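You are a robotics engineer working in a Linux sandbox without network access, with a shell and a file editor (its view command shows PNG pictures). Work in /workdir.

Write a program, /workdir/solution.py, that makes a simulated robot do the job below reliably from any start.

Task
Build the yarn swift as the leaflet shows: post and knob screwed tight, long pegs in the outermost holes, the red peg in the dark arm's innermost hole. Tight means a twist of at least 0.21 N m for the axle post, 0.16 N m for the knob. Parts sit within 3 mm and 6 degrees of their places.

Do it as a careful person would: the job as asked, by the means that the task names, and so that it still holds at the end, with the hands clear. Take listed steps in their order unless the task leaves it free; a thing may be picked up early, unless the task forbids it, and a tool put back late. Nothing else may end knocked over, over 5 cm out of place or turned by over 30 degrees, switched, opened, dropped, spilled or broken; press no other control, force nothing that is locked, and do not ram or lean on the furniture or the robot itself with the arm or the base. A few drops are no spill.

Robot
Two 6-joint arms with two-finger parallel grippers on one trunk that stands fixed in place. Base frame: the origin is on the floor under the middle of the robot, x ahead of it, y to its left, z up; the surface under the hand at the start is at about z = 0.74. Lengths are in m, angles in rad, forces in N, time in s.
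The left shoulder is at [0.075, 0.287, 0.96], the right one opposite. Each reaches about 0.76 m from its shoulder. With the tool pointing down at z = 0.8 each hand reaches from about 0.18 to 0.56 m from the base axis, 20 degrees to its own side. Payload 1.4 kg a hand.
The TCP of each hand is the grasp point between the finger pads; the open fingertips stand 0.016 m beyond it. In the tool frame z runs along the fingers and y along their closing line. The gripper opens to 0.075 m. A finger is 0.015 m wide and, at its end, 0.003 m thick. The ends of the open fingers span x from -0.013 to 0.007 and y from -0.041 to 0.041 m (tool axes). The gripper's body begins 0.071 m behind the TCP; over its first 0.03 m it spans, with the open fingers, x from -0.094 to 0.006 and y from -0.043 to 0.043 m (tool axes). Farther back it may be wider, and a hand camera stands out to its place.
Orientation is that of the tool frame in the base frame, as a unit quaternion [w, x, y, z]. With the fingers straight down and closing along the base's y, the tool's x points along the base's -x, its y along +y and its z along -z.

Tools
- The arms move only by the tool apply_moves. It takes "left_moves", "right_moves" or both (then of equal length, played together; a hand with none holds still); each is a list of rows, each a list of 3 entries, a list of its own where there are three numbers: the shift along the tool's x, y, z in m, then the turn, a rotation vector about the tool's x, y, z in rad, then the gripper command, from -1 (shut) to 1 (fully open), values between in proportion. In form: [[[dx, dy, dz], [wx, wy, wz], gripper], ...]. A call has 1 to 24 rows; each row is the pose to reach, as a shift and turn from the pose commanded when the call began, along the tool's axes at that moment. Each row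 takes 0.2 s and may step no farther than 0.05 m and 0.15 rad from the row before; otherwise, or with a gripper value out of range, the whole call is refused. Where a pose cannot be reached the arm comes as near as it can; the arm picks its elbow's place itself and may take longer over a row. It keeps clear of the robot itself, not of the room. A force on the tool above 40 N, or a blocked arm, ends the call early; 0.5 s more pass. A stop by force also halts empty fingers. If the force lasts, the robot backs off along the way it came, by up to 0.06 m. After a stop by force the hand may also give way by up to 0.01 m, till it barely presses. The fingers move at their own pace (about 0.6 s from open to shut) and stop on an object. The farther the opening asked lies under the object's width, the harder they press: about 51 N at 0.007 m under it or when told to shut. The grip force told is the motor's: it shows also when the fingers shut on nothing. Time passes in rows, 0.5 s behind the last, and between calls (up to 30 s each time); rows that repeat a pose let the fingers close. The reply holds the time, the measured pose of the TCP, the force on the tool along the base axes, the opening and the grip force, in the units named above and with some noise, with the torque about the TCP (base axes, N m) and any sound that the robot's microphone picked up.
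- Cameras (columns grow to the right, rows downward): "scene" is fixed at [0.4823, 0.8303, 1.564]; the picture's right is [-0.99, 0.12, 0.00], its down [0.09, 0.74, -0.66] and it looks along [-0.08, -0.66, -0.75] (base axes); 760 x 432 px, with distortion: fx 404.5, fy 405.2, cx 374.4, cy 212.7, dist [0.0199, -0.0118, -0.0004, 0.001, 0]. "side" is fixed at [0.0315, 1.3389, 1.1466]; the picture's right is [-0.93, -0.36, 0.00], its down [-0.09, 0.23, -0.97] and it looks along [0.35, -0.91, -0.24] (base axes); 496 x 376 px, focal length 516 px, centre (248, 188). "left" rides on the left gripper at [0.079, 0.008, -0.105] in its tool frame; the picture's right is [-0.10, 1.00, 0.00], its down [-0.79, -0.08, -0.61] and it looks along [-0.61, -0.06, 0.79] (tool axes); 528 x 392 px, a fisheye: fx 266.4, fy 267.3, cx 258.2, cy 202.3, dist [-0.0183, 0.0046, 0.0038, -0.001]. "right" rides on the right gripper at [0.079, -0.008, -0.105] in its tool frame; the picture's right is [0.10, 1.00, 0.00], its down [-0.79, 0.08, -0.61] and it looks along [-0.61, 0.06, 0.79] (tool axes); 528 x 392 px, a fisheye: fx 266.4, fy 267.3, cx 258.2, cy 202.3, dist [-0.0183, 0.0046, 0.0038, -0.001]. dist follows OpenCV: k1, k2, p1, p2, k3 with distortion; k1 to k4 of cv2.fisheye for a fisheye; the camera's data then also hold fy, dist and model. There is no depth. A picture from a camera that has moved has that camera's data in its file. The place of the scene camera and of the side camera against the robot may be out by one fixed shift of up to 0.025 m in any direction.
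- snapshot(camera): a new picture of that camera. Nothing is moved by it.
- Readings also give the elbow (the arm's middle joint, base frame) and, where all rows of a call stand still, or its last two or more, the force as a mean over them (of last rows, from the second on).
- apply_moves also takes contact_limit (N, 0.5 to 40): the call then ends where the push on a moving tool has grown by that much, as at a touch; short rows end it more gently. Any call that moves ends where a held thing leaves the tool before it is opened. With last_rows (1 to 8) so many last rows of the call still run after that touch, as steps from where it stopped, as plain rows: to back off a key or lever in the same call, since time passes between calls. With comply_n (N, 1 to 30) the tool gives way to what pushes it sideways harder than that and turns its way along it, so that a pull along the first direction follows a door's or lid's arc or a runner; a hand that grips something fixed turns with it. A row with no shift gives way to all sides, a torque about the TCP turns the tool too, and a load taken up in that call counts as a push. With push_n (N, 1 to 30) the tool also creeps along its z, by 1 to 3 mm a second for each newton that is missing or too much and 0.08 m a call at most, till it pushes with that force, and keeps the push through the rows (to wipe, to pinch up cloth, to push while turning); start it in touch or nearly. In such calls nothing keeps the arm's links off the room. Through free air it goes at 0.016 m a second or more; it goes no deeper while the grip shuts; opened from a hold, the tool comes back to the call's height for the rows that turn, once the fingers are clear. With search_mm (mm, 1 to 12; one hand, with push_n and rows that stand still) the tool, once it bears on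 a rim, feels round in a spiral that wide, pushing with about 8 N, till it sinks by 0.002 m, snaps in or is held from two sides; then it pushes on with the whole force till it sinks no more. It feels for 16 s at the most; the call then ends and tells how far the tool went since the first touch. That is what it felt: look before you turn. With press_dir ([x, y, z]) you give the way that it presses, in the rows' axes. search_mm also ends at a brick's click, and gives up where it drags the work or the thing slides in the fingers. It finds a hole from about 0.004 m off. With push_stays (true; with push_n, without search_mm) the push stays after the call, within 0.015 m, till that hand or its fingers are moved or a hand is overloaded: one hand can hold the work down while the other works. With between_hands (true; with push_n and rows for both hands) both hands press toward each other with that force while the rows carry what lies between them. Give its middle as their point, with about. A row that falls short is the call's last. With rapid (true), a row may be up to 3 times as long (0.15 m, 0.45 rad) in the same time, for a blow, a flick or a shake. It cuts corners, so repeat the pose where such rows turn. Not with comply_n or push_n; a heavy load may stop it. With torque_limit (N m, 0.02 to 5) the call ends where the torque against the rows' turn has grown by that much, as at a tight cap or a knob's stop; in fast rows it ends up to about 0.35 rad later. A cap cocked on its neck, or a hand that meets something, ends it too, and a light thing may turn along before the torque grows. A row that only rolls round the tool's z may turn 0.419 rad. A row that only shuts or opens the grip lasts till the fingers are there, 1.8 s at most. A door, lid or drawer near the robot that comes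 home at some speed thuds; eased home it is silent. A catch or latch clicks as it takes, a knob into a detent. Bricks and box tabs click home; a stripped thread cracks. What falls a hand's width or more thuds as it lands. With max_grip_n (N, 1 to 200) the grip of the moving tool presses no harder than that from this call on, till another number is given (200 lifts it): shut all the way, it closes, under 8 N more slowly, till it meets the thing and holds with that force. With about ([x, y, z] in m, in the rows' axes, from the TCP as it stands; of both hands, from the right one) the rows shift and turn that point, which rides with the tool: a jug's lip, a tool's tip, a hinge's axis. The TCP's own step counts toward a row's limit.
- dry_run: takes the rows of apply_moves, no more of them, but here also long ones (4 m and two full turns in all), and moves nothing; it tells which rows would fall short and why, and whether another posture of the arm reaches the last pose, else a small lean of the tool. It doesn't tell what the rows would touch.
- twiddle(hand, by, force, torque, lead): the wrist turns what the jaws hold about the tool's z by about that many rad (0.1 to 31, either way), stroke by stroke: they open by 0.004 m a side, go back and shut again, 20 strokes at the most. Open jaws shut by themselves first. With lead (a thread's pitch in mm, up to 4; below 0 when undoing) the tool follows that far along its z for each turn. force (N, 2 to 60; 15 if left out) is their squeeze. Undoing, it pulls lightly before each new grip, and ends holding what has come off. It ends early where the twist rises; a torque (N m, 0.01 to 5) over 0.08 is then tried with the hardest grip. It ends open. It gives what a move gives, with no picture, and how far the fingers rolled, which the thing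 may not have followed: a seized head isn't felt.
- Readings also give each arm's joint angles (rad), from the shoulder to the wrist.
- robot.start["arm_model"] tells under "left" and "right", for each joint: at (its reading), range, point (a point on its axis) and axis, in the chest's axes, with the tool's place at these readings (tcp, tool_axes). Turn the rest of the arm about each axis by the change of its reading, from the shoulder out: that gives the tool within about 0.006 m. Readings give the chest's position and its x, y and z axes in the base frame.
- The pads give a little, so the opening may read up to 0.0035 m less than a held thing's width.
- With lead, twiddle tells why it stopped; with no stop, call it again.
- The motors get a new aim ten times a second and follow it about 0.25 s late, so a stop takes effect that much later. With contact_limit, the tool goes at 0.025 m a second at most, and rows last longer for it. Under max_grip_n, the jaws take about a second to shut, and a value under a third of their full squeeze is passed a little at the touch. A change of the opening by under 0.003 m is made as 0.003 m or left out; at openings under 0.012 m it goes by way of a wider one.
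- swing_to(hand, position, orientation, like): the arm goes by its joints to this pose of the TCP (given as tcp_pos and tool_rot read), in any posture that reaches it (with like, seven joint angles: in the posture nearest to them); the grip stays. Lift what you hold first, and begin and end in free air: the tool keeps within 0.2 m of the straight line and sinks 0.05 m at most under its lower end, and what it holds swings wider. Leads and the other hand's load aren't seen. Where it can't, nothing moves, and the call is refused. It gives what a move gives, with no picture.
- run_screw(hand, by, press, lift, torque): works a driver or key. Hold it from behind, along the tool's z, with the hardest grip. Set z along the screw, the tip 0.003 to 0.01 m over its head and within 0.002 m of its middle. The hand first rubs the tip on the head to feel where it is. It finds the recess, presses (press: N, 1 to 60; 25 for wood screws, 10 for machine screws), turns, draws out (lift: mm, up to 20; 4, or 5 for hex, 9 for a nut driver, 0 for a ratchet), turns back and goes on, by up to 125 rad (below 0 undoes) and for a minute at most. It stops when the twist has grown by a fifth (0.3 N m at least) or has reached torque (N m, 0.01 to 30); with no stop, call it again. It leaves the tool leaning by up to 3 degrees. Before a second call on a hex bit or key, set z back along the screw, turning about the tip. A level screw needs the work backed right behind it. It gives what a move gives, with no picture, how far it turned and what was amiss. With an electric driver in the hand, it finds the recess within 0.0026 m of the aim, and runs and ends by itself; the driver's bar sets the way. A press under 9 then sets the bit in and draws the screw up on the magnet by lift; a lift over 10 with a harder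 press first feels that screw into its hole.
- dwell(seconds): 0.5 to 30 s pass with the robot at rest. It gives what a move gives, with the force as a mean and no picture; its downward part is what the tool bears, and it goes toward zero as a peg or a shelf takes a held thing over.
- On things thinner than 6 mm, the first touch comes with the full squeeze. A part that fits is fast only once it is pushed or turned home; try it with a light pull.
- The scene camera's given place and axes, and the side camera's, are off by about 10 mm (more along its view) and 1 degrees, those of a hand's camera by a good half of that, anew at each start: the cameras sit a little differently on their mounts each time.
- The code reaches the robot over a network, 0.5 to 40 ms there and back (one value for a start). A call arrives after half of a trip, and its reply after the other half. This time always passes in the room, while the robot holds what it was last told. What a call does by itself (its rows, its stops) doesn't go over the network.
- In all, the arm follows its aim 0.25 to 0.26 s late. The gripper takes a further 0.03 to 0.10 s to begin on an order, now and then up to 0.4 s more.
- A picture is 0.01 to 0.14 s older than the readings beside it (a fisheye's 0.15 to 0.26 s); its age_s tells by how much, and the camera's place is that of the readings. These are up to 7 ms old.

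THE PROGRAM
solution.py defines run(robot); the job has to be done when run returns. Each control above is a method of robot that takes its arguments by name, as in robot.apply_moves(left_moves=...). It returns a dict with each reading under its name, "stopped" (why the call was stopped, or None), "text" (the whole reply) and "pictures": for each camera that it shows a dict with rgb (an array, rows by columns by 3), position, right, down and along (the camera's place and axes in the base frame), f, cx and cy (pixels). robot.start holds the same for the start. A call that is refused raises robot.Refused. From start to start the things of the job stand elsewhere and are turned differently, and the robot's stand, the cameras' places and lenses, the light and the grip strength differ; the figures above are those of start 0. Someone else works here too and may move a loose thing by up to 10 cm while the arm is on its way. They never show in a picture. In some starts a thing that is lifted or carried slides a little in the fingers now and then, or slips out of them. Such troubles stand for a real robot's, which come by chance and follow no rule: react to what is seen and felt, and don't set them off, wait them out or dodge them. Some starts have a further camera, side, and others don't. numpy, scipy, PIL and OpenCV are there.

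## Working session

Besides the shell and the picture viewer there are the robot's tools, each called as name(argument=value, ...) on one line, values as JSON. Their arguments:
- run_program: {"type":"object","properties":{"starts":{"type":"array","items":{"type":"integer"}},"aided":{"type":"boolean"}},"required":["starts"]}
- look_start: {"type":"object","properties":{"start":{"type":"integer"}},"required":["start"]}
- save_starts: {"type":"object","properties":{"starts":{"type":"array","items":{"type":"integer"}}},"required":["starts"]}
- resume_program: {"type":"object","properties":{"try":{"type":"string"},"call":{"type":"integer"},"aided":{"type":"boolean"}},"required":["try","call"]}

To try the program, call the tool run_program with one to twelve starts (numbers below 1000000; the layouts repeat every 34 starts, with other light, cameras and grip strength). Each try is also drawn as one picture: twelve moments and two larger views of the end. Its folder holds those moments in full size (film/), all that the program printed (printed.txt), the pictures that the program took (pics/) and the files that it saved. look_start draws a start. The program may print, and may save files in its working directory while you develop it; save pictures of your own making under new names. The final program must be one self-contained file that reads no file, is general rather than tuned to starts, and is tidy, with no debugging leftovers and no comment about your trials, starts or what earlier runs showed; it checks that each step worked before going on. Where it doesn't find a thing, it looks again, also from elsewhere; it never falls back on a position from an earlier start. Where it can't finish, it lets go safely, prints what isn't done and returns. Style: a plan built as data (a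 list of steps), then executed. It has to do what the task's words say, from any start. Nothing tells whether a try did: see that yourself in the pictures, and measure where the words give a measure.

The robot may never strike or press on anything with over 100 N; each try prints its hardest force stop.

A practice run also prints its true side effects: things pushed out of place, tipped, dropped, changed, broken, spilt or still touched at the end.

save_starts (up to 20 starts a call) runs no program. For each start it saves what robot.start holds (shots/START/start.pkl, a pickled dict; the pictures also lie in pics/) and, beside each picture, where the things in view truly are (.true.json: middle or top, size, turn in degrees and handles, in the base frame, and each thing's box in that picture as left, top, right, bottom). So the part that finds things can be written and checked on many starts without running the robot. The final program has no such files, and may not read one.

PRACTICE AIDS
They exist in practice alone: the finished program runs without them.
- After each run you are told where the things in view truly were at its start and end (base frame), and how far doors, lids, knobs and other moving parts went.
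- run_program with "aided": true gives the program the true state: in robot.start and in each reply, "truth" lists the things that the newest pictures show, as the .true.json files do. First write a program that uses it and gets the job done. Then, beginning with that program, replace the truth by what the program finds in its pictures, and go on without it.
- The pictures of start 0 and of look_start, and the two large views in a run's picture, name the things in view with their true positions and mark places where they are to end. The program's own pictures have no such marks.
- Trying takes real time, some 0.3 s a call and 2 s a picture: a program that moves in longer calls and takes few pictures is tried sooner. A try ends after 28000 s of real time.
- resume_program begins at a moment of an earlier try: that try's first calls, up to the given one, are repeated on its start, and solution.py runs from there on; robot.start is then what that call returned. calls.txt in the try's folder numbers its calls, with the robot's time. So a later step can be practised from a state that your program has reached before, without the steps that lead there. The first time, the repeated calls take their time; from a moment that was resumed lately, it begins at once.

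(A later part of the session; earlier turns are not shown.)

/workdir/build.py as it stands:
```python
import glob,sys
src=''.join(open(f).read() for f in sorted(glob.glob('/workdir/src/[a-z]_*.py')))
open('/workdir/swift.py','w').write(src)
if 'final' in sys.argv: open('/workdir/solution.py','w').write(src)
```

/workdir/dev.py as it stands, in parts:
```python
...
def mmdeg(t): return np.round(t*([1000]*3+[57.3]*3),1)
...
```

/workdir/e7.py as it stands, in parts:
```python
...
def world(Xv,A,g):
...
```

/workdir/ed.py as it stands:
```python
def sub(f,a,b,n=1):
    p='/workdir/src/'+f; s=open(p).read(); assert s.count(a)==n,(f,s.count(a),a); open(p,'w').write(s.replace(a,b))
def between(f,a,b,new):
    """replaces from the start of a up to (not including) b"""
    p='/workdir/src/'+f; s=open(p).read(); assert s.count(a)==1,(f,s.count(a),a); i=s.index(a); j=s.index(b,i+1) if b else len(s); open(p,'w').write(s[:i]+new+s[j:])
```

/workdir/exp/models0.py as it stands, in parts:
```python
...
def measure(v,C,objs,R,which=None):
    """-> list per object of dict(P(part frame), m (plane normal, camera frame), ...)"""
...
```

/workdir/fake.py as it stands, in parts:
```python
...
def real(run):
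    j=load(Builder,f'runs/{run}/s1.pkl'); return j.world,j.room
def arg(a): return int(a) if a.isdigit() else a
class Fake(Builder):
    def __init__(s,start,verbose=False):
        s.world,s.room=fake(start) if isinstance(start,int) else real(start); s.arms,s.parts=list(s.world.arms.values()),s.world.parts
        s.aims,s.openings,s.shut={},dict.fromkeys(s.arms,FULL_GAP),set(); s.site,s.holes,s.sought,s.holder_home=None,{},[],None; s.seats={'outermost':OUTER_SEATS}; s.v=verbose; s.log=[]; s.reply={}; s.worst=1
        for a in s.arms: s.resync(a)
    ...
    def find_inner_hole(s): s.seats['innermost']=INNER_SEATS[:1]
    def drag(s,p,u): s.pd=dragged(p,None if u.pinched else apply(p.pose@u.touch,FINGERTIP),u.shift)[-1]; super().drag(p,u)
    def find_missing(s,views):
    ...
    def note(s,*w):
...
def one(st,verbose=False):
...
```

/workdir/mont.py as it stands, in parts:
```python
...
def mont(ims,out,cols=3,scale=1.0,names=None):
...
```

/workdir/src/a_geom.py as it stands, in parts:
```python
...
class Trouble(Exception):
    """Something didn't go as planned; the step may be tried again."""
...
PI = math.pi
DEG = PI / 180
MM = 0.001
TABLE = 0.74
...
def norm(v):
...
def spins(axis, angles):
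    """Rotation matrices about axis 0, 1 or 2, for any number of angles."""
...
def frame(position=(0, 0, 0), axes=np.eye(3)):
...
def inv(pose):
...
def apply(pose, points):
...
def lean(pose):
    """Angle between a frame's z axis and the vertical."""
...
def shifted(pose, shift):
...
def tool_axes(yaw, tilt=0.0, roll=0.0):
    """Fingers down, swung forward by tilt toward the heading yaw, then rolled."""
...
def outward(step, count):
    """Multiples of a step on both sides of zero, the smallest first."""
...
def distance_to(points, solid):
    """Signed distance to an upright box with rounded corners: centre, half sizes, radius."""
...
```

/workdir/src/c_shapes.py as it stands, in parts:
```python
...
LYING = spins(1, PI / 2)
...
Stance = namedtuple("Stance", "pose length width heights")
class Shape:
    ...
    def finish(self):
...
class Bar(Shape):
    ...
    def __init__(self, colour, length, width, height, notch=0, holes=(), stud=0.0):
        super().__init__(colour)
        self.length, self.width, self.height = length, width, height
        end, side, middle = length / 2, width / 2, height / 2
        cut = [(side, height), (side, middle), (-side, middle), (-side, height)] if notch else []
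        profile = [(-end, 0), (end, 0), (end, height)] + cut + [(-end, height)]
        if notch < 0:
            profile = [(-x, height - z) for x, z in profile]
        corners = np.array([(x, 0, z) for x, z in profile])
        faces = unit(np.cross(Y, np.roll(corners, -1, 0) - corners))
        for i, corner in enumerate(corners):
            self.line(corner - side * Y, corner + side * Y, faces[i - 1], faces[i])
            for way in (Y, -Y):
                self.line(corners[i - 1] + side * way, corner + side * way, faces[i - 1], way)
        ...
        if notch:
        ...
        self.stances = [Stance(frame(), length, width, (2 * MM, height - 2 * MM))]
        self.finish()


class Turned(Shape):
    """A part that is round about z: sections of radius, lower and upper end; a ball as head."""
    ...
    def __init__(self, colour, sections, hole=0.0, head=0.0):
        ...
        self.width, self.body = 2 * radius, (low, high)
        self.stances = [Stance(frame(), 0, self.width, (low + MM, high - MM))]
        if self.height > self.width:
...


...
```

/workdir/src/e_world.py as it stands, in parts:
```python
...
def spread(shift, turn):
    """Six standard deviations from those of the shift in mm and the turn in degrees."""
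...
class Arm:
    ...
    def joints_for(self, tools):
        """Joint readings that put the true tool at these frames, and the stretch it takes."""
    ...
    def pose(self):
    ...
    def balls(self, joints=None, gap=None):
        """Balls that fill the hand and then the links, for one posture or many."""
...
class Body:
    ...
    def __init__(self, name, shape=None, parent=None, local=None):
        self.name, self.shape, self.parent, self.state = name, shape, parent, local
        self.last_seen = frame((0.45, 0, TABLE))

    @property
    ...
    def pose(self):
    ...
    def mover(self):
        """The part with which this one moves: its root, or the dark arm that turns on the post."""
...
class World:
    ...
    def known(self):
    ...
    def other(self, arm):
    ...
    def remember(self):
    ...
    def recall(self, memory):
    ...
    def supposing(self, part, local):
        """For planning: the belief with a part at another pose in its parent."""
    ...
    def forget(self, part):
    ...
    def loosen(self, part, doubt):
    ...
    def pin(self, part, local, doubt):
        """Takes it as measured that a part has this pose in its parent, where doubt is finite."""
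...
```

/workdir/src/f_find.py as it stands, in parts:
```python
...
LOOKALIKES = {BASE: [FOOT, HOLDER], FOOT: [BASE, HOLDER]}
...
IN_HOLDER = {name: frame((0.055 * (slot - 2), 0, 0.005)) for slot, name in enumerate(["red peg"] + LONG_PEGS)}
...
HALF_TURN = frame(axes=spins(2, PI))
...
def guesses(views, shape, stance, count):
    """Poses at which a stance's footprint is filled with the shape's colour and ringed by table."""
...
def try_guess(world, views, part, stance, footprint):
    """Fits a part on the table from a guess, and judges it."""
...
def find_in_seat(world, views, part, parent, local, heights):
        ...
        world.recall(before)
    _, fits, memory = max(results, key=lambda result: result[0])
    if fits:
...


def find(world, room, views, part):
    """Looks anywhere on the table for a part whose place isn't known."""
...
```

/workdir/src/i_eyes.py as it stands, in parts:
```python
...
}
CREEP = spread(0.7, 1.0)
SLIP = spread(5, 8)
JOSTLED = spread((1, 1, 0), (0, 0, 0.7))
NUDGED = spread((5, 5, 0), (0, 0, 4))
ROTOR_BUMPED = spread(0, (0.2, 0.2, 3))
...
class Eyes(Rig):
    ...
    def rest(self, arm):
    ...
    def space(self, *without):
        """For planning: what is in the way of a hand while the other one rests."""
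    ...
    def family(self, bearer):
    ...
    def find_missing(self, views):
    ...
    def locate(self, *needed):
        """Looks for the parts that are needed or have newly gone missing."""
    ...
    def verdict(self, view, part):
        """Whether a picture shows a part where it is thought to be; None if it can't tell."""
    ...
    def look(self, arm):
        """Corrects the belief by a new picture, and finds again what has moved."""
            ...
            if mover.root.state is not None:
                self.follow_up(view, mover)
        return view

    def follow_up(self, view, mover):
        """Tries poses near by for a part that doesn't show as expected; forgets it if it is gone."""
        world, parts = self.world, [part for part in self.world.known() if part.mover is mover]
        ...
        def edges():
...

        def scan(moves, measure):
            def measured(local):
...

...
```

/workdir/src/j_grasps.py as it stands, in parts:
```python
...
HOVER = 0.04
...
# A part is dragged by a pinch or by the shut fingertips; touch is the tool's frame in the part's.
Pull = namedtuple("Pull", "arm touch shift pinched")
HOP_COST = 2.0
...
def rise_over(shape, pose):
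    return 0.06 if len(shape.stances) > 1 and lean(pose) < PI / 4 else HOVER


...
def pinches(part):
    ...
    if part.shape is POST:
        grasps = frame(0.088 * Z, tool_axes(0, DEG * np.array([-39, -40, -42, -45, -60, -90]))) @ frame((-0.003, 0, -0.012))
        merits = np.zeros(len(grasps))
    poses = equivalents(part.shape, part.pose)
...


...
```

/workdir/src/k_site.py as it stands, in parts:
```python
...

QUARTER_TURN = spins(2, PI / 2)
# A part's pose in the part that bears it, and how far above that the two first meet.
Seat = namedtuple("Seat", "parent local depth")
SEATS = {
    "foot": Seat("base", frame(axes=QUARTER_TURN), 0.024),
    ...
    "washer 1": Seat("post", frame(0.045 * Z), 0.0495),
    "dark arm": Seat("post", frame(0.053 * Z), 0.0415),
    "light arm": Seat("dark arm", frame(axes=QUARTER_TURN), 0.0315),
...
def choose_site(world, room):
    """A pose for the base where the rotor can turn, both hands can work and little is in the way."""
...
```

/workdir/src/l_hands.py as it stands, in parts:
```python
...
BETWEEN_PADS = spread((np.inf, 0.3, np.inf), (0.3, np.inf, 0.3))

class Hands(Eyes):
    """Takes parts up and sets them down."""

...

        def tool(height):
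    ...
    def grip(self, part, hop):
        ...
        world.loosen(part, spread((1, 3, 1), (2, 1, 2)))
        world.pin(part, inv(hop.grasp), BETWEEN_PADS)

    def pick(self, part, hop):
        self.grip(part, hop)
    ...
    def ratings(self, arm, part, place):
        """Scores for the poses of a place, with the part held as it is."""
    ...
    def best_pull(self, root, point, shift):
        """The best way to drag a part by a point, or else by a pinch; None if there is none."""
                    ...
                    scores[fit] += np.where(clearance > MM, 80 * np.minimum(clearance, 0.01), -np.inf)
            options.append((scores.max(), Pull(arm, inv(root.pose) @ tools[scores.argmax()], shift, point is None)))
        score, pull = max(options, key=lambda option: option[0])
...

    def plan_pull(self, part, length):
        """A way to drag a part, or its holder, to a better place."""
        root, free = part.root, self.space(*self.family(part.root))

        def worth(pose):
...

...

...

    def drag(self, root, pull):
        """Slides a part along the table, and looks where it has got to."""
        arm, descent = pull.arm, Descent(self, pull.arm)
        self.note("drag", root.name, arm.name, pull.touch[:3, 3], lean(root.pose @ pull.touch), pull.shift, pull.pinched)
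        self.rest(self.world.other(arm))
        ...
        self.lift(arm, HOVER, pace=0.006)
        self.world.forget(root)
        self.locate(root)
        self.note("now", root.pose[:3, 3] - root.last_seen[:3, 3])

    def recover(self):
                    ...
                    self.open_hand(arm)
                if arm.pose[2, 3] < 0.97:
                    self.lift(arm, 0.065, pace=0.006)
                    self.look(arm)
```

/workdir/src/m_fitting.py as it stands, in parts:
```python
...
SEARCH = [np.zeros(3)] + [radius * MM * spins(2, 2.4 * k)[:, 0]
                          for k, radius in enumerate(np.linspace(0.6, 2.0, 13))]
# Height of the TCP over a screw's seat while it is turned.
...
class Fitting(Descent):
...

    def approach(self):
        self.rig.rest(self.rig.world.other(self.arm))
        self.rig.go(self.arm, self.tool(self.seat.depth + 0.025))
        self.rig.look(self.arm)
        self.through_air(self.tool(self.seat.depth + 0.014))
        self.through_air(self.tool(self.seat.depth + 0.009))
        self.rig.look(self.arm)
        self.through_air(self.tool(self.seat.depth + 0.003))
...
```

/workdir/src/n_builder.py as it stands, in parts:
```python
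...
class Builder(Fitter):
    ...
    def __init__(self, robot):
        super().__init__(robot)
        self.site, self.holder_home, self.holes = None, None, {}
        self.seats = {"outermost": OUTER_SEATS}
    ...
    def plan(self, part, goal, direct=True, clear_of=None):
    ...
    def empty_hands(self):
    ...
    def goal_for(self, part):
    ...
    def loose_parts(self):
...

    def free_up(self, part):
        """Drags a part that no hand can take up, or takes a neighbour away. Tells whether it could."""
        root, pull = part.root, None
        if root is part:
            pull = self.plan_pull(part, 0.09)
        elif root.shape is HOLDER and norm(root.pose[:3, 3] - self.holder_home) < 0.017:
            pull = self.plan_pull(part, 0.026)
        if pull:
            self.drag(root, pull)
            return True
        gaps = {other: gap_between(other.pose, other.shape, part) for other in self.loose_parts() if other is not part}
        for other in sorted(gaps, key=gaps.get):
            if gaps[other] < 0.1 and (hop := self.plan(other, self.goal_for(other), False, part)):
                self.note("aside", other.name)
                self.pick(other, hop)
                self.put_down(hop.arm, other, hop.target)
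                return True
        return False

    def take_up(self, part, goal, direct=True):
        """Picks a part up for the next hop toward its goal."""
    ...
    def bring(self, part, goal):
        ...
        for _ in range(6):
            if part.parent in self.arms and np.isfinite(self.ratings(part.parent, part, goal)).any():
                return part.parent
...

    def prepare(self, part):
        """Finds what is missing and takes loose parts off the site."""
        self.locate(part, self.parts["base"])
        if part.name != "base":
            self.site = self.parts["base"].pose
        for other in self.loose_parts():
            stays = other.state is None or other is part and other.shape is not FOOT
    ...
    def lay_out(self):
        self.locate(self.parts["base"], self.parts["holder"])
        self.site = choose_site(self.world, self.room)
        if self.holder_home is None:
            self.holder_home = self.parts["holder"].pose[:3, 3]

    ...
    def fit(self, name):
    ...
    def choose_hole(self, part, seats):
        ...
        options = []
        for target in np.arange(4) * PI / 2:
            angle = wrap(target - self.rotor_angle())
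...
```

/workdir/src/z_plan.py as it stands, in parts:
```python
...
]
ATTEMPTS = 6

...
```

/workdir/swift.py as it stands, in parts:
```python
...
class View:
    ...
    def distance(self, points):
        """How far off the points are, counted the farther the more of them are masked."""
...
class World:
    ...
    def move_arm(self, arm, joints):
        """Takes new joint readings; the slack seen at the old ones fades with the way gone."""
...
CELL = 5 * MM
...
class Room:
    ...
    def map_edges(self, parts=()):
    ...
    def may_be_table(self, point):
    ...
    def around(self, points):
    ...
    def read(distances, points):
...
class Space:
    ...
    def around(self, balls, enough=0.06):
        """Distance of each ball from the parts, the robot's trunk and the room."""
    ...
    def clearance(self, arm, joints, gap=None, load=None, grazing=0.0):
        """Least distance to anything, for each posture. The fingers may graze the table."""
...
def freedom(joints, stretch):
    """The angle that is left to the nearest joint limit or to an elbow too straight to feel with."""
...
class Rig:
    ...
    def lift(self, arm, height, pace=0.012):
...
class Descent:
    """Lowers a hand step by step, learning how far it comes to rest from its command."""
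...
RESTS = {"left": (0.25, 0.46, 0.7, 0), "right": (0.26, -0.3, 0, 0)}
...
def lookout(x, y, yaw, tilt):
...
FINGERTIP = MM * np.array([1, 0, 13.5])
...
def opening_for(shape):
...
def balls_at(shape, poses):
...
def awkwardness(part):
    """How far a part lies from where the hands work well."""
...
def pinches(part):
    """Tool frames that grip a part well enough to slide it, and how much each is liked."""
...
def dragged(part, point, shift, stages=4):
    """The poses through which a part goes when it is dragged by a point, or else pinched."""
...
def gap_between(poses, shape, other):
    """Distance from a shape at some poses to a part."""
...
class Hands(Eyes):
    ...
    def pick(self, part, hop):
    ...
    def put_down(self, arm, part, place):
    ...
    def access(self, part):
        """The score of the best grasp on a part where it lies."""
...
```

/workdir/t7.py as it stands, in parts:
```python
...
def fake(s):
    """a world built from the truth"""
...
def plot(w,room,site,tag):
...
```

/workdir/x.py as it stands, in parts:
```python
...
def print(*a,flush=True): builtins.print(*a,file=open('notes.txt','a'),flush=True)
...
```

```bash
cd /workdir; export OMP_NUM_THREADS=1; cat > e13.py <<'E'
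from ed import *
# ---- shapes: a peg only rests lying
between('c_shapes.py',"        self.stances = [Stance(frame(), 0, self.width, (low + MM, high - MM))]","        self.finish()\n\n\nOUTER",
'''        self.stances = [Stance(frame(), 0, self.width, (low + MM, high - MM))] * (low == 0)
        if self.height > self.width:
            self.stances.append(Stance(frame((-(low + high) / 2, 0, radius), LYING), high - low,
                                       self.width, (0.6 * radius, 1.4 * radius)))
''')
sub('j_grasps.py',"return 0.06 if len(shape.stances) > 1 and lean(pose) < PI / 4 else HOVER","return 0.06 if shape.height > shape.width and lean(pose) < PI / 4 else HOVER")
# ---- find: the best stance
between('f_find.py',"def find(world, room, views, part):",None,
'''def find_in_stance(world, room, views, part, stance):
    """The merit of the first guess that is borne out, and the belief that goes with it."""
    shape, before = part.shape, world.remember()
    for footprint in guesses(views, shape, stance, 6):
        middle = apply(footprint, np.mean(stance.heights) * Z)
        taken = any(distance_to(apply(inv(other.pose), middle), other.shape.bounds) < 0 for other in world.known())
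        if taken or not room.may_be_table(middle):
            continue
        if footprint[:3, 0] @ part.last_seen[:3, 0] < 0:
            footprint = footprint @ HALF_TURN
        spots = apply(footprint @ stance.pose, shape.balls[:, :3])
        nearest = sorted(views, key=lambda view: view.distance(spots))[:3]
        rivals = [(shape, footprint)] + [(other, footprint) for other in LOOKALIKES.get(shape, [])]
        if shape.round and stance.length:
            rivals.append((shape, footprint @ HALF_TURN))
        results = []
        for part.shape, guess in rivals:
            fits, merit = try_guess(world, nearest, part, stance, guess)
            results.append((merit, fits and part.shape is shape, world.remember()))
            world.recall(before)
        part.shape = shape
        merit, fits, memory = max(results, key=first)
        if fits:
            return merit, memory
    return None


def find(world, room, views, part):
    """Looks anywhere on the table for a part whose place isn't known."""
    found = [result for stance in part.shape.stances if (result := find_in_stance(world, room, views, part, stance))]
    if found:
        world.recall(max(found, key=first)[1])
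    return bool(found)
''')
sub('f_find.py',"max(results, key=lambda result: result[0])","max(results, key=first)")
# ---- eyes
sub('i_eyes.py',"CREEP = spread(0.7, 1.0)\nSLIP = spread(5, 8)","CREEP = spread(0.5, 0.6)\nSLIP = spread((5, 0.5, 5), (1, 8, 1))")
sub('i_eyes.py','''                self.follow_up(view, mover)
        return view
''','''                self.follow_up(view, mover)
        if held:
            held.in_doubt = held in astray and self.verdict(view, held) is False
        return view
''')
between('i_eyes.py',"        def scan(moves, measure):",None,
'''        def best_of(moves, measure):
            def measured(local):
                with world.supposing(mover, local):
                    return measure()
            return max(mover.local @ moves, key=measured)

        def fit_from(local, doubt):
            mover.state = local
            world.loosen(mover, doubt)
            world.fit(view, parts)

        if mover is not mover.root:
            starts, doubt = [best_of(frame(axes=spins(2, DEG * outward(3, 20))), colours)], ROTOR_BUMPED
        elif mover.parent:
            down = -mover.parent.pose[2, :3] * [1, 0, 1]
            starts, doubt = shifted(mover.local, np.outer(np.arange(5) * 0.007, down)), SLIP
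        else:
            starts, doubt = [mover.local], NUDGED
        outcomes = [(edges() + 4, believed)]
        world.fit(view, parts)
        outcomes.append((edges() + 4, world.remember()))
        for start in starts:
            world.recall(believed)
            fit_from(start, doubt)
            if mover is mover.root and not mover.shape.round:
                fit_from(best_of(frame(np.outer(outward(1.5 * MM, 20), X)), edges), JOSTLED)
            outcomes.append((edges(), world.remember()))
        world.recall(best := max(outcomes, key=first)[1])
        if mover.parent is None and not (verdict := self.verdict(view, mover)):
            world.recall(believed)
            world.forget(mover)
            anew = verdict is False and mover.shape.round and find(world, self.room, [view], mover)
            if not (anew or bare):
                world.recall(best)
''')
sub('e_world.py',"        self.last_seen = frame((0.45, 0, TABLE))\n","        self.last_seen, self.grasp, self.in_doubt = frame((0.45, 0, TABLE)), None, False\n")
sub('l_hands.py','''        world.pin(part, inv(hop.grasp), BETWEEN_PADS)
''','''        world.pin(part, inv(hop.grasp), BETWEEN_PADS)
        part.grasp, part.in_doubt = hop.grasp, False
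''')
sub('l_hands.py','''class Hands(Eyes):''','''def firmly_held(part):
    """Whether a held part shows where it is thought to be and hasn't slid far. A peg has length to spare."""
    slid = norm((inv(part.local) - part.grasp)[:3, 3])
    return not part.in_doubt and (slid < 0.008 or part.name in IN_HOLDER)


class Hands(Eyes):''')
between('l_hands.py',"                if arm.pose[2, 3] < 0.97:",None,
'''                if arm.pose[2, 3] < 0.97:
                    heights = np.arange(14) * 0.005
                    spare = freedom(*arm.joints_for(shifted(arm.pose, np.outer(heights, Z))))
                    self.lift(arm, heights[spare >= min(0, spare[0])].max(), pace=0.006)
                    self.find_missing([self.look(arm)])
''')
# ---- fitting
sub('m_fitting.py',"np.linspace(0.6, 2.0, 13)","np.linspace(0.6, 2.0, 10)")
sub('m_fitting.py','''    def approach(self):
        self.rig.rest(self.rig.world.other(self.arm))
        self.rig.go(self.arm, self.tool(self.seat.depth + 0.025))
        self.rig.look(self.arm)
''','''    def look(self):
        self.rig.look(self.arm)
        if not firmly_held(self.part):
            raise Trouble(f"the {self.part.name} has shifted in the fingers")

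    def approach(self):
        self.rig.rest(self.rig.world.other(self.arm))
        self.rig.go(self.arm, self.tool(self.seat.depth + 0.025))
        self.look()
''')
sub('m_fitting.py','''0.009))
        self.rig.look(self.arm)
''','''0.009))
        self.look()
''')
sub('m_fitting.py','''        self.rig.look(self.arm)
        self.aside = next(self.tries, None)
        if self.aside is None:
''','''        self.look()
        self.aside = next(self.tries, None)
        if self.aside is None or height > self.seat.depth + 0.009:
            self.rig.world.loosen(self.part, SLIP / 3)
''')
sub('n_builder.py',"            if part.parent in self.arms and np.isfinite(self.ratings(part.parent, part, goal)).any():","            if part.parent in self.arms and firmly_held(part) and self.ratings(part.parent, part, goal).max() > -np.inf:")
# ---- the arms go on askew
sub('k_site.py','QUARTER_TURN = spins(2, PI / 2)\n','QUARTER_TURN = spins(2, PI / 2)\n# The arms are put on askew, so that their edges can be told from those of the base and foot.\nASKEW = 20 * DEG\n')
sub('k_site.py','"dark arm": Seat("post", frame(0.053 * Z), 0.0415)','"dark arm": Seat("post", frame(0.053 * Z, spins(2, ASKEW)), 0.0415)')
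sub('n_builder.py',"for target in np.arange(4) * PI / 2:","for target in ASKEW + np.arange(4) * PI / 2:")
# ---- pulls
sub('j_grasps.py','''        grasps = frame(0.088 * Z, tool_axes(0, DEG * np.array([-39, -40, -42, -45, -60, -90]))) @ frame((-0.003, 0, -0.012))
''','''        tilts = DEG * np.array([-39, -40, -42, -45, -60, -75, -90, -105, -120, -135])
        grasps = np.concatenate([frame(height * Z, tool_axes(0, tilts)) @ frame((-0.003, 0, -0.012))
                                 for height in (0.088, 0.066)])
''')
sub('j_grasps.py','Pull = namedtuple("Pull", "arm touch shift pinched")','Pull = namedtuple("Pull", "arm part touch shift pinched")')
sub('l_hands.py',"Pull(arm, inv(root.pose)","Pull(arm, root, inv(root.pose)")
sub('l_hands.py','''    def plan_pull(self, part, length):
        """A way to drag a part, or its holder, to a better place."""
        root, free = part.root, self.space(*self.family(part.root))
''','''    def plan_pull(self, root, part, length):
        """A way to drag a part, or another one, so that the part is easier to get at."""
        free = self.space(*self.family(root))
''')
sub('l_hands.py','''    def drag(self, root, pull):
        """Slides a part along the table, and looks where it has got to."""
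        arm, descent = pull.arm, Descent(self, pull.arm)
''','''    def drag(self, pull):
        """Slides a part along the table, and looks where it has got to."""
        arm, root, descent = pull.arm, pull.part, Descent(self, pull.arm)
''')
sub('l_hands.py','''        self.world.forget(root)
        self.locate(root)
''','''        if pull.pinched:
            root.state = shifted(root.pose, pull.shift)
            self.world.loosen(root, NUDGED)
            self.look(arm)
        else:
            self.world.forget(root)
        self.locate(root)
''')
between('n_builder.py',"        root, pull = part.root, None","        gaps = {",
'''        holder = self.parts["holder"]
        pull = part.root is part and self.plan_pull(part, part, 0.09)
        if not pull and norm(holder.pose[:3, 3] - self.holder_home) < 0.017:
            pull = self.plan_pull(holder, part, 0.026)
        if pull:
            self.drag(pull)
            return True
''')
sub('n_builder.py','''        self.locate(part, self.parts["base"])
        if part.name != "base":
            self.site = self.parts["base"].pose
''','''        self.locate(part, self.parts["base"], self.parts["holder"])
        if part.name != "base":
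            self.keep_site()
''')
sub('n_builder.py','''    def prepare(self, part):''','''    def keep_site(self):
        """Tows the swift back if it has got away from the place chosen for it."""
        base = self.parts["base"]
        shift = (self.hub - base.pose[:3, 3]) * [1, 1, 0]
        if norm(shift) > 0.03 and (pull := self.best_pull(base, None, shift)):
            self.empty_hands()
            self.drag(pull)
        self.site = base.pose

    def prepare(self, part):''')
sub('n_builder.py','''        self.site = choose_site(self.world, self.room)
''','''        self.site = choose_site(self.world, self.room)
        self.hub = self.site[:3, 3]
''')
sub('n_builder.py',"self.site, self.holder_home, self.holes = None, None, {}","self.site, self.hub, self.holder_home, self.holes = None, None, None, {}")
sub('z_plan.py',"ATTEMPTS = 6","ATTEMPTS = 8")
E
python3 e13.py; grep -n 'lambda option: option\[0\]\|lambda entry\|lambda outcome' src/*.py; sed -n 1,40p src/a_geom.py
```

```text
src/j_grasps.py:221:    score, chain = max(chains[not direct:], key=lambda entry: entry[0])
src/l_hands.py:101:        score, pull = max(options, key=lambda option: option[0])
src/m_fitting.py:250:        return max(options, key=lambda option: option[0])
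src/n_builder.py:186:        return max(options, key=lambda option: option[0])[1:]
"""Builds the yarn swift with two arms, guided by the cameras on the hands.

One Kalman filter holds the poses of all parts and the calibration of both arms; every
picture corrects it by the edges of the parts. A sampling planner chooses hands, grasps,
places to regrasp and paths. The job itself is the list of steps at the end of the file.
"""
import math
from collections import namedtuple
from contextlib import contextmanager, suppress

import cv2
import numpy as np
from scipy import linalg, ndimage
from scipy.spatial.transform import Rotation


class Trouble(Exception):
    """Something didn't go as planned; the step may be tried again."""


# ---------------------------------------------------------------- geometry

X, Y, Z = np.eye(3)
DOWN = np.diag([-1.0, 1.0, -1.0])
PI = math.pi
DEG = PI / 180
MM = 0.001
TABLE = 0.74


def unit(v):
    v = np.asarray(v, float)
    return v / (np.linalg.norm(v, axis=-1, keepdims=True) + 1e-12)


def norm(v):
    return np.linalg.norm(v, axis=-1)


def wrap(angle, period=2 * PI):
```

```bash
cd /workdir; export OMP_NUM_THREADS=1; cat > e13.py <<'E'
from ed import *
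import re,glob
for f in glob.glob('/workdir/src/*.py'):
    s=open(f).read(); t=re.sub(r'key=(first|lambda (\w+): \2\[0\])(?=\))','key=by_score',s)
    if t!=s: open(f,'w').write(t)
sub('a_geom.py',"from contextlib import contextmanager, suppress\n","from contextlib import contextmanager, suppress\nfrom operator import itemgetter\n")
sub('a_geom.py',"TABLE = 0.74\n","TABLE = 0.74\nby_score = itemgetter(0)\n")
between('n_builder.py',"    def free_up(self, part):","    def take_up(",
'''    def free_up(self, part):
        """Drags a part that no hand can take up, or makes room beside it. Tells whether it could."""
        holder = self.parts["holder"]
        if part.root is part and (pull := self.plan_pull(part, part, 0.09)):
            self.drag(pull)
            return True
        gaps = {other: gap_between(other.pose, other.shape, part) for other in self.loose_parts() if other is not part}
        for other in sorted(gaps, key=gaps.get):
            if gaps[other] < 0.1 and (hop := self.plan(other, self.goal_for(other), False, part)):
                self.note("aside", other.name)
                self.pick(other, hop)
                self.put_down(hop.arm, other, hop.target)
                return True
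        if norm(holder.pose[:3, 3] - self.holder_home) < 0.017 and (pull := self.plan_pull(holder, part, 0.026)):
            self.drag(pull)
            return True
        return False

''')
E
python3 e13.py; python3 build.py; python3 - <<'E'
s=open('/workdir/fake.py').read()
s=s.replace("def drag(s,p,u): s.pd=dragged(p,None if u.pinched else apply(p.pose@u.touch,FINGERTIP),u.shift)[-1]; super().drag(p,u)","def drag(s,u): p=u.part; s.pd=dragged(p,None if u.pinched else apply(p.pose@u.touch,FINGERTIP),u.shift)[-1]; super().drag(u)")
s=s.replace("s.world,s.room=fake(start) if isinstance(start,int) else real(start);","s.world,s.room=shaken(start) if isinstance(start,int) else real(start);")
s=s.replace("def arg(a)",'''def shaken(n):
    """layout n%100; n//100 seeds the errors of the stands"""
    w,room=fake(n%100)
    if n>=100:
        r=np.random.default_rng(n); d=np.r_[r.normal(0,.009,2),0]; e=np.r_[r.normal(0,.007,2),r.normal(0,.002),0,0,0]
        for p in w.parts.values():
            if p.parent is None: p.state=shifted(p.state,d)
        room.table=np.roll(room.table,np.round(d[:2]/CELL).astype(int),(0,1)); room.map_edges(w.known())
        for a in w.arms.values():
            st=a.state.copy(); st[0]+=e*a.side+r.normal(0,1,6)*spread(0,.3); st[1]+=r.normal(0,1,6)*spread(5,2.5); a.state=st; w.move_arm(a,a.joints_for(lookout(*RESTS[a.name]))[0])
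    return w,room
def arg(a)''')
open('/workdir/fake.py','w').write(s)
E
python3 fake.py 027_start2 027_start5; (time python3 fake.py $(seq 100 133)) 2>&1 | cut -c1-190
```

```text
027_start2 2s site [0.4  0.13] 15 hops 2 aside 0 drag 0 sweeps 0 span [] holes [] [] FAIL screw the axle post tight: no hand can take the post there
027_start5 20s site [0.4  0.16] 15 hops 18 aside 0 drag 1 sweeps 4 span [3.9, 3.9] holes [-0.3, -0.5, -0.5, -0.5, -0.5] [] ok
101 14s site [0.39 0.15] -150 hops 16 aside 0 drag 0 sweeps 4 span [3.9, 3.9] holes [-0.0, -0.2, -0.2, -0.4, -0.3] [] ok
100 22s site [0.4  0.15] 105 hops 17 aside 0 drag 0 sweeps 4 span [3.9, 3.9] holes [-0.3, -0.5, -0.5, -0.5, -0.5] [] ok
102 18s site [0.4  0.14] 15 hops 17 aside 0 drag 0 sweeps 4 span [3.9, 3.9] holes [-0.3, -0.5, -0.5, -0.5, -0.5] [] ok
104 2s site [0.42 0.15] -15 hops 2 aside 1 drag 0 sweeps 0 span [] holes [] [] FAIL screw the axle post tight: no hand can take the post there
103 17s site [0.39 0.2 ] -75 hops 16 aside 0 drag 0 sweeps 4 span [3.7, 3.7] holes [-0.3, -0.5, -0.5, -0.5, -0.5] [] ok
106 2s site [0.4  0.14] -165 hops 3 aside 0 drag 0 sweeps 0 span [] holes [] [] FAIL screw the axle post tight: no hand can take the post there
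105 23s site [0.39 0.15] -165 hops 18 aside 0 drag 0 sweeps 3 span [3.9, 3.9] holes [-0.3, -0.3, -0.5, -0.5, -0.4] [] ok
107 24s site [0.39 0.18] -135 hops 20 aside 0 drag 0 sweeps 5 span [3.9, 3.9] holes [-0.0, -0.3, -0.3, -0.4, -0.7] [] ok
109 13s site [0.39 0.19] -165 hops 6 aside 3 drag 1 sweeps 0 span [3.7] holes [] [] FAIL put the dark arm on: no hand can take the dark arm there
108 23s site [0.39 0.2 ] 15 hops 17 aside 0 drag 0 sweeps 5 span [3.9, 3.9] holes [-0.3, -0.5, -0.5, -0.7, -0.7] [] ok
110 22s site [0.41 0.16] -135 hops 16 aside 0 drag 0 sweeps 5 span [3.9, 3.9] holes [-0.0, -0.3, -0.3, -0.3, -0.8] [] ok
111 23s site [0.4  0.17] 0 hops 18 aside 0 drag 0 sweeps 5 span [3.9, 3.9] holes [-0.4, -0.4, -0.4, -0.4, -0.7] [] ok
113 13s site [0.4  0.16] -165 hops 16 aside 0 drag 0 sweeps 4 span [3.9, 3.9] holes [-0.3, -0.5, -0.5, -0.6, -0.4] [] ok
112 21s site [0.4  0.15] 60 hops 17 aside 0 drag 0 sweeps 4 span [3.9, 3.9] holes [-0.0, -0.2, -0.2, -0.2, -0.3] [] ok
114 14s site [0.39 0.41] -165 hops 17 aside 0 drag 1 sweeps 2 span [3.7, 3.7] holes [-0.1, -0.2, -0.3, -0.6, -0.4] [] ok
115 22s site [0.41 0.17] 135 hops 18 aside 0 drag 0 sweeps 4 span [3.9, 3.9] holes [-0.0, -0.3, -0.5, -0.5, -0.4] [] ok
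116 23s site [0.39 0.14] 30 hops 19 aside 0 drag 1 sweeps 5 span [3.9, 3.9] holes [-0.0, -0.3, -0.4, -0.5, -0.5] [] ok
117 21s site [0.4  0.16] 15 hops 17 aside 0 drag 0 sweeps 2 span [3.9, 3.9] holes [-0.1, -0.2, -0.3, -0.5, -0.2] [] ok
118 19s site [0.4  0.15] -150 hops 17 aside 0 drag 0 sweeps 5 span [3.9, 3.9] holes [-0.0, -0.2, -0.2, -0.2, -0.5] [] ok
119 18s site [0.41 0.15] 84 hops 16 aside 0 drag 0 sweeps 2 span [3.9, 3.7] holes [-0.1, -0.3, -0.3, -0.4, -0.9] [] ok
120 21s site [0.4  0.18] -60 hops 18 aside 0 drag 0 sweeps 2 span [3.9, 3.9] holes [-0.0, -0.3, -0.3, -0.5, -0.3] [] ok
121 20s site [0.4  0.13] -135 hops 18 aside 0 drag 1 sweeps 5 span [3.7, 3.7] holes [-0.0, -0.3, -0.4, -0.5, -0.5] [] ok
122 14s site [0.39 0.17] 45 hops 15 aside 0 drag 0 sweeps 4 span [3.9, 3.9] holes [-0.0, -0.2, -0.2, -0.2, -0.3] [] ok
123 19s site [0.39 0.15] -165 hops 18 aside 0 drag 0 sweeps 3 span [3.9, 3.9] holes [-0.3, -0.3, -0.5, -0.5, -0.4] [] ok
124 18s site [0.4  0.17] -150 hops 17 aside 0 drag 2 sweeps 2 span [3.9, 3.9] holes [-0.0, -0.1, -0.3, -0.3, -0.2] [] ok
125 12s site [0.4 0.2] 105 hops 16 aside 0 drag 0 sweeps 3 span [3.9, 3.9] holes [-0.3, -0.4, -0.5, -0.5, -0.5] [] ok
126 13s site [0.41 0.17] -90 hops 15 aside 0 drag 0 sweeps 2 span [3.9, 3.9] holes [-0.3, -0.3, -0.4, -0.5, -0.5] [] ok
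127 23s site [0.4  0.17] 105 hops 17 aside 0 drag 1 sweeps 2 span [3.9, 3.9] holes [-0.0, -0.1, -0.3, -0.5, -0.2] [] ok
128 18s site [0.4  0.15] 15 hops 18 aside 0 drag 1 sweeps 3 span [3.9, 3.9] holes [-0.3, -0.3, -0.5, -0.5, -0.3] [] ok
129 19s site [0.39 0.15] 15 hops 17 aside 0 drag 0 sweeps 2 span [3.9, 3.9] holes [-0.1, -0.2, -0.3, -0.5, -0.3] [] ok
130 17s site [0.4  0.14] 44 hops 17 aside 0 drag 0 sweeps 4 span [3.9, 3.9] holes [-0.0, -0.2, -0.2, -0.3, -0.5] [] ok
132 12s site [0.4  0.17] -165 hops 16 aside 0 drag 0 sweeps 3 span [3.9, 3.9] holes [-0.4, -0.4, -0.5, -0.5, -0.3] [] ok
131 18s site [0.39 0.2 ] 135 hops 17 aside 0 drag 0 sweeps 2 span [3.9, 3.9] holes [-0.1, -0.3, -0.5, -0.6, -0.2] [] ok
133 17s site [0.4  0.17] -150 hops 16 aside 0 drag 1 sweeps 4 span [3.9, 3.9] holes [-0.0, -0.3, -0.3, -0.3, -0.5] [] ok

real	5m5.017s
user	9m52.068s
sys	0m1.532s
```

```bash
cd /workdir; export OMP_NUM_THREADS=1; cat > t11.py <<'E'
from fake import *
ims=[]
for s in map(arg,sys.argv[1:]):
    j=one(s); im=plot(j.world,j.room,j.site,str(s)); ims.append(im)
    for w in j.log[-3:]: print('     ',*w)
    for n,p in j.parts.items():
        if p.parent is None and n in SEATS and not np.isfinite(j.access(p)) or p.parent in j.arms: print('    ',n,p.pose[:3,3],'axis',p.pose[:3,2 if p.shape.round else 0],p.parent and p.parent.name)
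mont(ims,'v/a.png',4,1.1)
E
python3 t11.py 027_start2 104 106 109
```

```text
027_start2 1s site [0.4  0.13] 15 hops 2 aside 0 drag 0 sweeps 0 span [] holes [] [] FAIL screw the axle post tight: no hand can take the post there
      hop base left [-0.004 -0.     0.019] 3.141592653589793 [0.395 0.125 0.74 ]
      hop foot right [-0.064  0.     0.02 ] 2.617993877991503 [0.395 0.125 0.74 ]
     post [ 0.325 -0.303  0.755] axis [-0.812 -0.583 -0.   ] None
104 2s site [0.42 0.15] -15 hops 2 aside 1 drag 0 sweeps 0 span [] holes [] [] FAIL screw the axle post tight: no hand can take the post there
      hop base left [-0.003 -0.     0.02 ] 2.879793265790644 [0.415 0.155 0.74 ]
      hop foot left [-0.064  0.     0.019] 3.141592653589793 [0.415 0.155 0.74 ]
      aside washer 1
     post [0.206 0.177 0.755] axis [0.616 0.788 0.   ] None
106 2s site [0.4  0.14] -165 hops 3 aside 0 drag 0 sweeps 0 span [] holes [] [] FAIL screw the axle post tight: no hand can take the post there
      hop washer 1 left [-0.     0.     0.018] 3.141592653589793 [ 0.28 -0.08  0.74]
      hop base left [ 0.003 -0.     0.02 ] 2.879793265790643 [0.395 0.14  0.74 ]
      hop foot left [-0.064 -0.     0.019] 3.141592653589793 [0.395 0.14  0.74 ]
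     post [ 0.821 -0.117  0.755] axis [-0.966 -0.259  0.   ] None
109 12s site [0.39 0.19] -165 hops 6 aside 3 drag 1 sweeps 0 span [3.7] holes [] [] FAIL put the dark arm on: no hand can take the dark arm there
      span 3.7
      hop washer 1 left [0.001 0.002 0.018] 2.879793265790644 [0.395 0.185 0.809]
      aside washer 2
     dark arm [0.363 0.487 0.74 ] axis [0.993 0.122 0.   ] None
```

View /workdir/v/a.png

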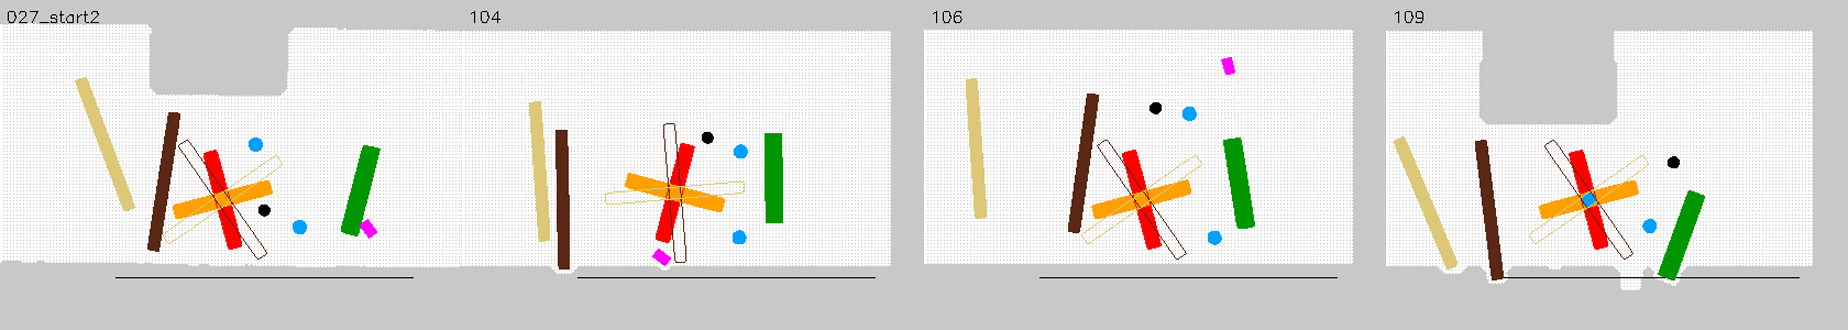

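```bash
cd /workdir; export OMP_NUM_THREADS=1; cat > q.py <<'E'
from fake import *
for s,n in (('027_start2','post'),(104,'post'),(106,'post'),(109,'dark arm')):
    j=one(s); p=j.parts[n]
    if isinstance(s,int): print('shift',(shaken(s)[0].parts['holder'].pose-fake(s%100)[0].parts['holder'].pose)[:2,3],[mmdeg(a.state[0]) for a in j.arms],[mmdeg(a.state[1]) for a in j.arms])
    tools,sc=pinches(p); space=j.space(p)
    for arm in j.arms:
        q,st=arm.joints_for(tools); sp=np.minimum(freedom(q,st),freedom(*arm.joints_for(shifted(tools,HOVER*Z)))); cl=space.clearance(arm,q,opening_for(p.shape),grazing=.015)
        k=np.argsort(-np.minimum(sp/10,cl))[:4]
        print(arm.name,[(round(lean(tools[i])/DEG),round(sp[i],2),round(st[i],3),round(cl[i]*1e3)) for i in k])
    j.best_pull=lambda r,pt,sh:print('  option',r.name,pt,sh)
    j.plan_pull(p,p,.09)
    print('shelf',(distance_to(balls_at(p.shape,shifted(p.pose,.04*Z))[:,:3],SHELF)-p.shape.balls[:,3]).min(),SHELF)
E
python3 q.py 2>&1 | sed 's/np.float64//g' | cut -c1-230 | awk '/option/{c++; if(c>5)next} !/option/{c=0} {print}'
```

```text
027_start2 1s site [0.4  0.13] 15 hops 2 aside 0 drag 0 sweeps 0 span [] holes [] [] FAIL screw the axle post tight: no hand can take the post there
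left [(165, (-0.08), (2.047), 9), (150, (-0.08), (1.953), 11), (135, (-0.08), (1.913), -8), (165, (-0.08), (2.013), 12)]
right [(180, (0.09), (-0.57), 8), (165, (0.22), (-0.454), 2), (180, (0.01), (-0.628), -3), (165, (-0.11), (-0.721), -8)]
shelf 0.08796869601156758 [-0.04   0.     0.828  0.2    0.45   0.028  0.   ]
104 2s site [0.42 0.15] -15 hops 2 aside 1 drag 0 sweeps 0 span [] holes [] [] FAIL screw the axle post tight: no hand can take the post there
shift [0.005 0.005] [array([-4.2,  0. ,  0. , -0.4, -0.8,  0.3]), array([ 4.4,  0.1, -0. ,  0.5, -0.9, -0.2])] [array([-2. , -0.8,  4.2,  1.8, -2.2,  4.5]), array([ 2.1,  7. , -0. ,  2.3,  3.9, -3.5])]
left [(165, (-0.05), (-0.678), 6), (165, (-0.09), (-0.706), 4), (180, (-0.14), (-0.745), 4), (180, (-0.16), (-0.753), -9)]
right [(165, (-0.64), (0.437), -44), (150, (-0.64), (0.113), -44), (165, (-0.65), (0.574), -30), (150, (-0.66), (0.231), -41)]
  option post None [0.023 0.039 0.   ]
  option post None [0.045 0.078 0.   ]
shelf 0.04058322746124793 [-0.04   0.     0.828  0.2    0.45   0.028  0.   ]
106 2s site [0.4  0.14] -165 hops 3 aside 0 drag 0 sweeps 0 span [] holes [] [] FAIL screw the axle post tight: no hand can take the post there
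shift [0.008 0.003] [array([ 3. , -0.5,  1.9, -0.3, -0.8, -0.5]), array([-3.4,  1.2, -1.9, -0.1, -0.5, -0.1])] [array([-2.4,  4.3,  1.8,  1.7, -0.5,  0.5]), array([-0.3,  2.6,  4.5, -0.3, -0.4,  0.4])]
left [(129, (-0.08), (2.405), 7), (130, (-0.08), (2.429), 9), (132, (-0.08), (2.48), 13), (135, (-0.08), (2.557), 19)]
right [(129, (0.01), (0.97), 0), (130, (-0.08), (0.996), 1), (132, (-0.08), (1.05), 4), (135, (-0.08), (1.137), 10)]
  option post None [-0.09  0.    0.  ]
  option post None [-0.078 -0.045  0.   ]
  option post None [-0.078  0.045  0.   ]
  option post None [-0.045 -0.078  0.   ]
  option post None [-0.045  0.     0.   ]
shelf 0.5699816905255368 [-0.04   0.     0.828  0.2    0.45   0.028  0.   ]
109 12s site [0.39 0.19] -165 hops 6 aside 3 drag 1 sweeps 0 span [3.7] holes [] [] FAIL put the dark arm on: no hand can take the dark arm there
shift [0.007 0.01 ] [array([  0.8, -10.2,   4.8,   0.1,  -0.5,   0. ]), array([-0. ,  8.9, -1.5,  0.2, -0.7, -0. ])] [array([-3.5,  0.1, -3.6, -3. ,  0.4,  2.6]), array([ 7.4, -1.9, -1.8,  2. ,  2.6, -2.3])]
left [(140, (0.49), (-0.201), 19), (140, (0.38), (-0.307), 19), (140, (0.27), (-0.404), 19), (150, (0.54), (-0.008), 19)]
right [(165, (-0.08), (4.669), -7), (165, (-0.08), (4.934), -7), (165, (-0.08), (4.421), -6), (165, (-0.08), (5.135), -7)]
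shelf 0.0033427120131909963 [-0.04   0.     0.828  0.2    0.45   0.028  0.   ]
```

```bash
cd /workdir; export OMP_NUM_THREADS=1; cat > q.py <<'E'
from fake import *
for s,n in (('027_start2','post'),(109,'dark arm')):
    j=one(s); p=j.parts[n]; free=j.space(p)
    def rl(poses):
        b=balls_at(p.shape,poses); return round(free.around(b).min(),4), round(j.room.read(j.room.inland,b).min()-.015,4)
    print(rl(p.pose),awkwardness(p))
    for sh in np.concatenate([size*spins(2,np.arange(12)*PI/6)[...,0] for size in (.045,.09)]):
        poses=dragged(p,None,sh)
        with j.world.supposing(p,poses[-1]): a=j.access(p),awkwardness(p)
        if rl(poses)[0]>-.003: print(sh,rl(poses),np.round(a,2))
E
python3 q.py 2>&1 | sed 's/np.float64//g' | cut -c1-230
```

```text
027_start2 1s site [0.4  0.13] 15 hops 2 aside 0 drag 0 sweeps 0 span [] holes [] [] FAIL screw the axle post tight: no hand can take the post there
((0.0068), (0.045)) 0
[-0.039  0.022  0.   ] ((-0.0021), (0.005)) [-inf 0.02]
[-0.045  0.     0.   ] ((0.0097), (0.0)) [-inf 0.03]
[-0.039 -0.022  0.   ] ((0.0147), (0.005)) [-inf 0.02]
[-0.023 -0.039  0.   ] ((0.0177), (0.025)) [-inf   0.]
[-0.    -0.045  0.   ] ((0.0177), (0.045)) [-inf   0.]
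[ 0.023 -0.039  0.   ] ((0.0148), (0.05)) [-inf   0.]
[ 0.039 -0.023  0.   ] ((0.0098), (0.055)) [-inf   0.]
[-0.078  0.045  0.   ] ((-0.0014), (-0.015)) [-inf 0.09]
[-0.09  0.    0.  ] ((0.0125), (-0.015)) [-inf 0.12]
[-0.078 -0.045  0.   ] ((0.022), (-0.015)) [-1.96  0.09]
[-0.045 -0.078  0.   ] ((0.007), (0.0)) [-inf 0.03]
[-0.   -0.09  0.  ] ((0.0286), (0.045)) [-inf   0.]
[ 0.045 -0.078  0.   ] ((0.0228), (0.055)) [-inf   0.]
[ 0.078 -0.045  0.   ] ((0.0128), (0.065)) [-inf   0.]
109 12s site [0.39 0.19] -165 hops 6 aside 3 drag 1 sweeps 0 span [3.7] holes [] [] FAIL put the dark arm on: no hand can take the dark arm there
((0.0408), (0.0056)) 0.11148436653707278
[0.045 0.    0.   ] ((0.0124), (0.003)) [-0.    0.02]
[0.039 0.022 0.   ] ((0.0324), (0.003)) [-0.    0.03]
[0.023 0.039 0.   ] ((0.0439), (-0.015)) [-0.    0.07]
[0.    0.045 0.   ] ((0.0434), (-0.015)) [-0.    0.11]
[-0.022  0.039  0.   ] ((0.0426), (-0.015)) [-0.    0.16]
[-0.039  0.022  0.   ] ((0.0415), (-0.015)) [-0.    0.19]
[-0.045  0.     0.   ] ((0.0405), (-0.015)) [-inf  0.2]
[-0.039 -0.022  0.   ] ((0.04), (-0.015)) [-inf 0.19]
[-0.023 -0.039  0.   ] ((0.04), (-0.015)) [-inf 0.16]
[-0.    -0.045  0.   ] ((0.0402), (-0.015)) [-inf 0.11]
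[ 0.023 -0.039  0.   ] ((0.035), (-0.015)) [-0.    0.07]
[ 0.039 -0.023  0.   ] ((0.015), (-0.0009)) [-0.    0.03]
[0.078 0.045 0.   ] ((0.0264), (0.003)) [-0.03  0.  ]
[0.045 0.078 0.   ] ((0.0286), (-0.015)) [-0.03  0.02]
[0.   0.09 0.  ] ((0.0109), (-0.015)) [-0.    0.11]
[-0.045  0.078  0.   ] ((0.0171), (-0.015)) [-0.   0.2]
[-0.078  0.045  0.   ] ((0.0431), (-0.015)) [-0.    0.27]
[-0.09  0.    0.  ] ((0.0405), (-0.015)) [-inf 0.29]
[-0.078 -0.045  0.   ] ((0.04), (-0.015)) [-inf 0.27]
[-0.045 -0.078  0.   ] ((0.04), (-0.015)) [-inf  0.2]
[-0.   -0.09  0.  ] ((0.0402), (-0.015)) [-inf 0.11]
[ 0.045 -0.078  0.   ] ((0.01), (-0.015)) [-0.    0.02]
```

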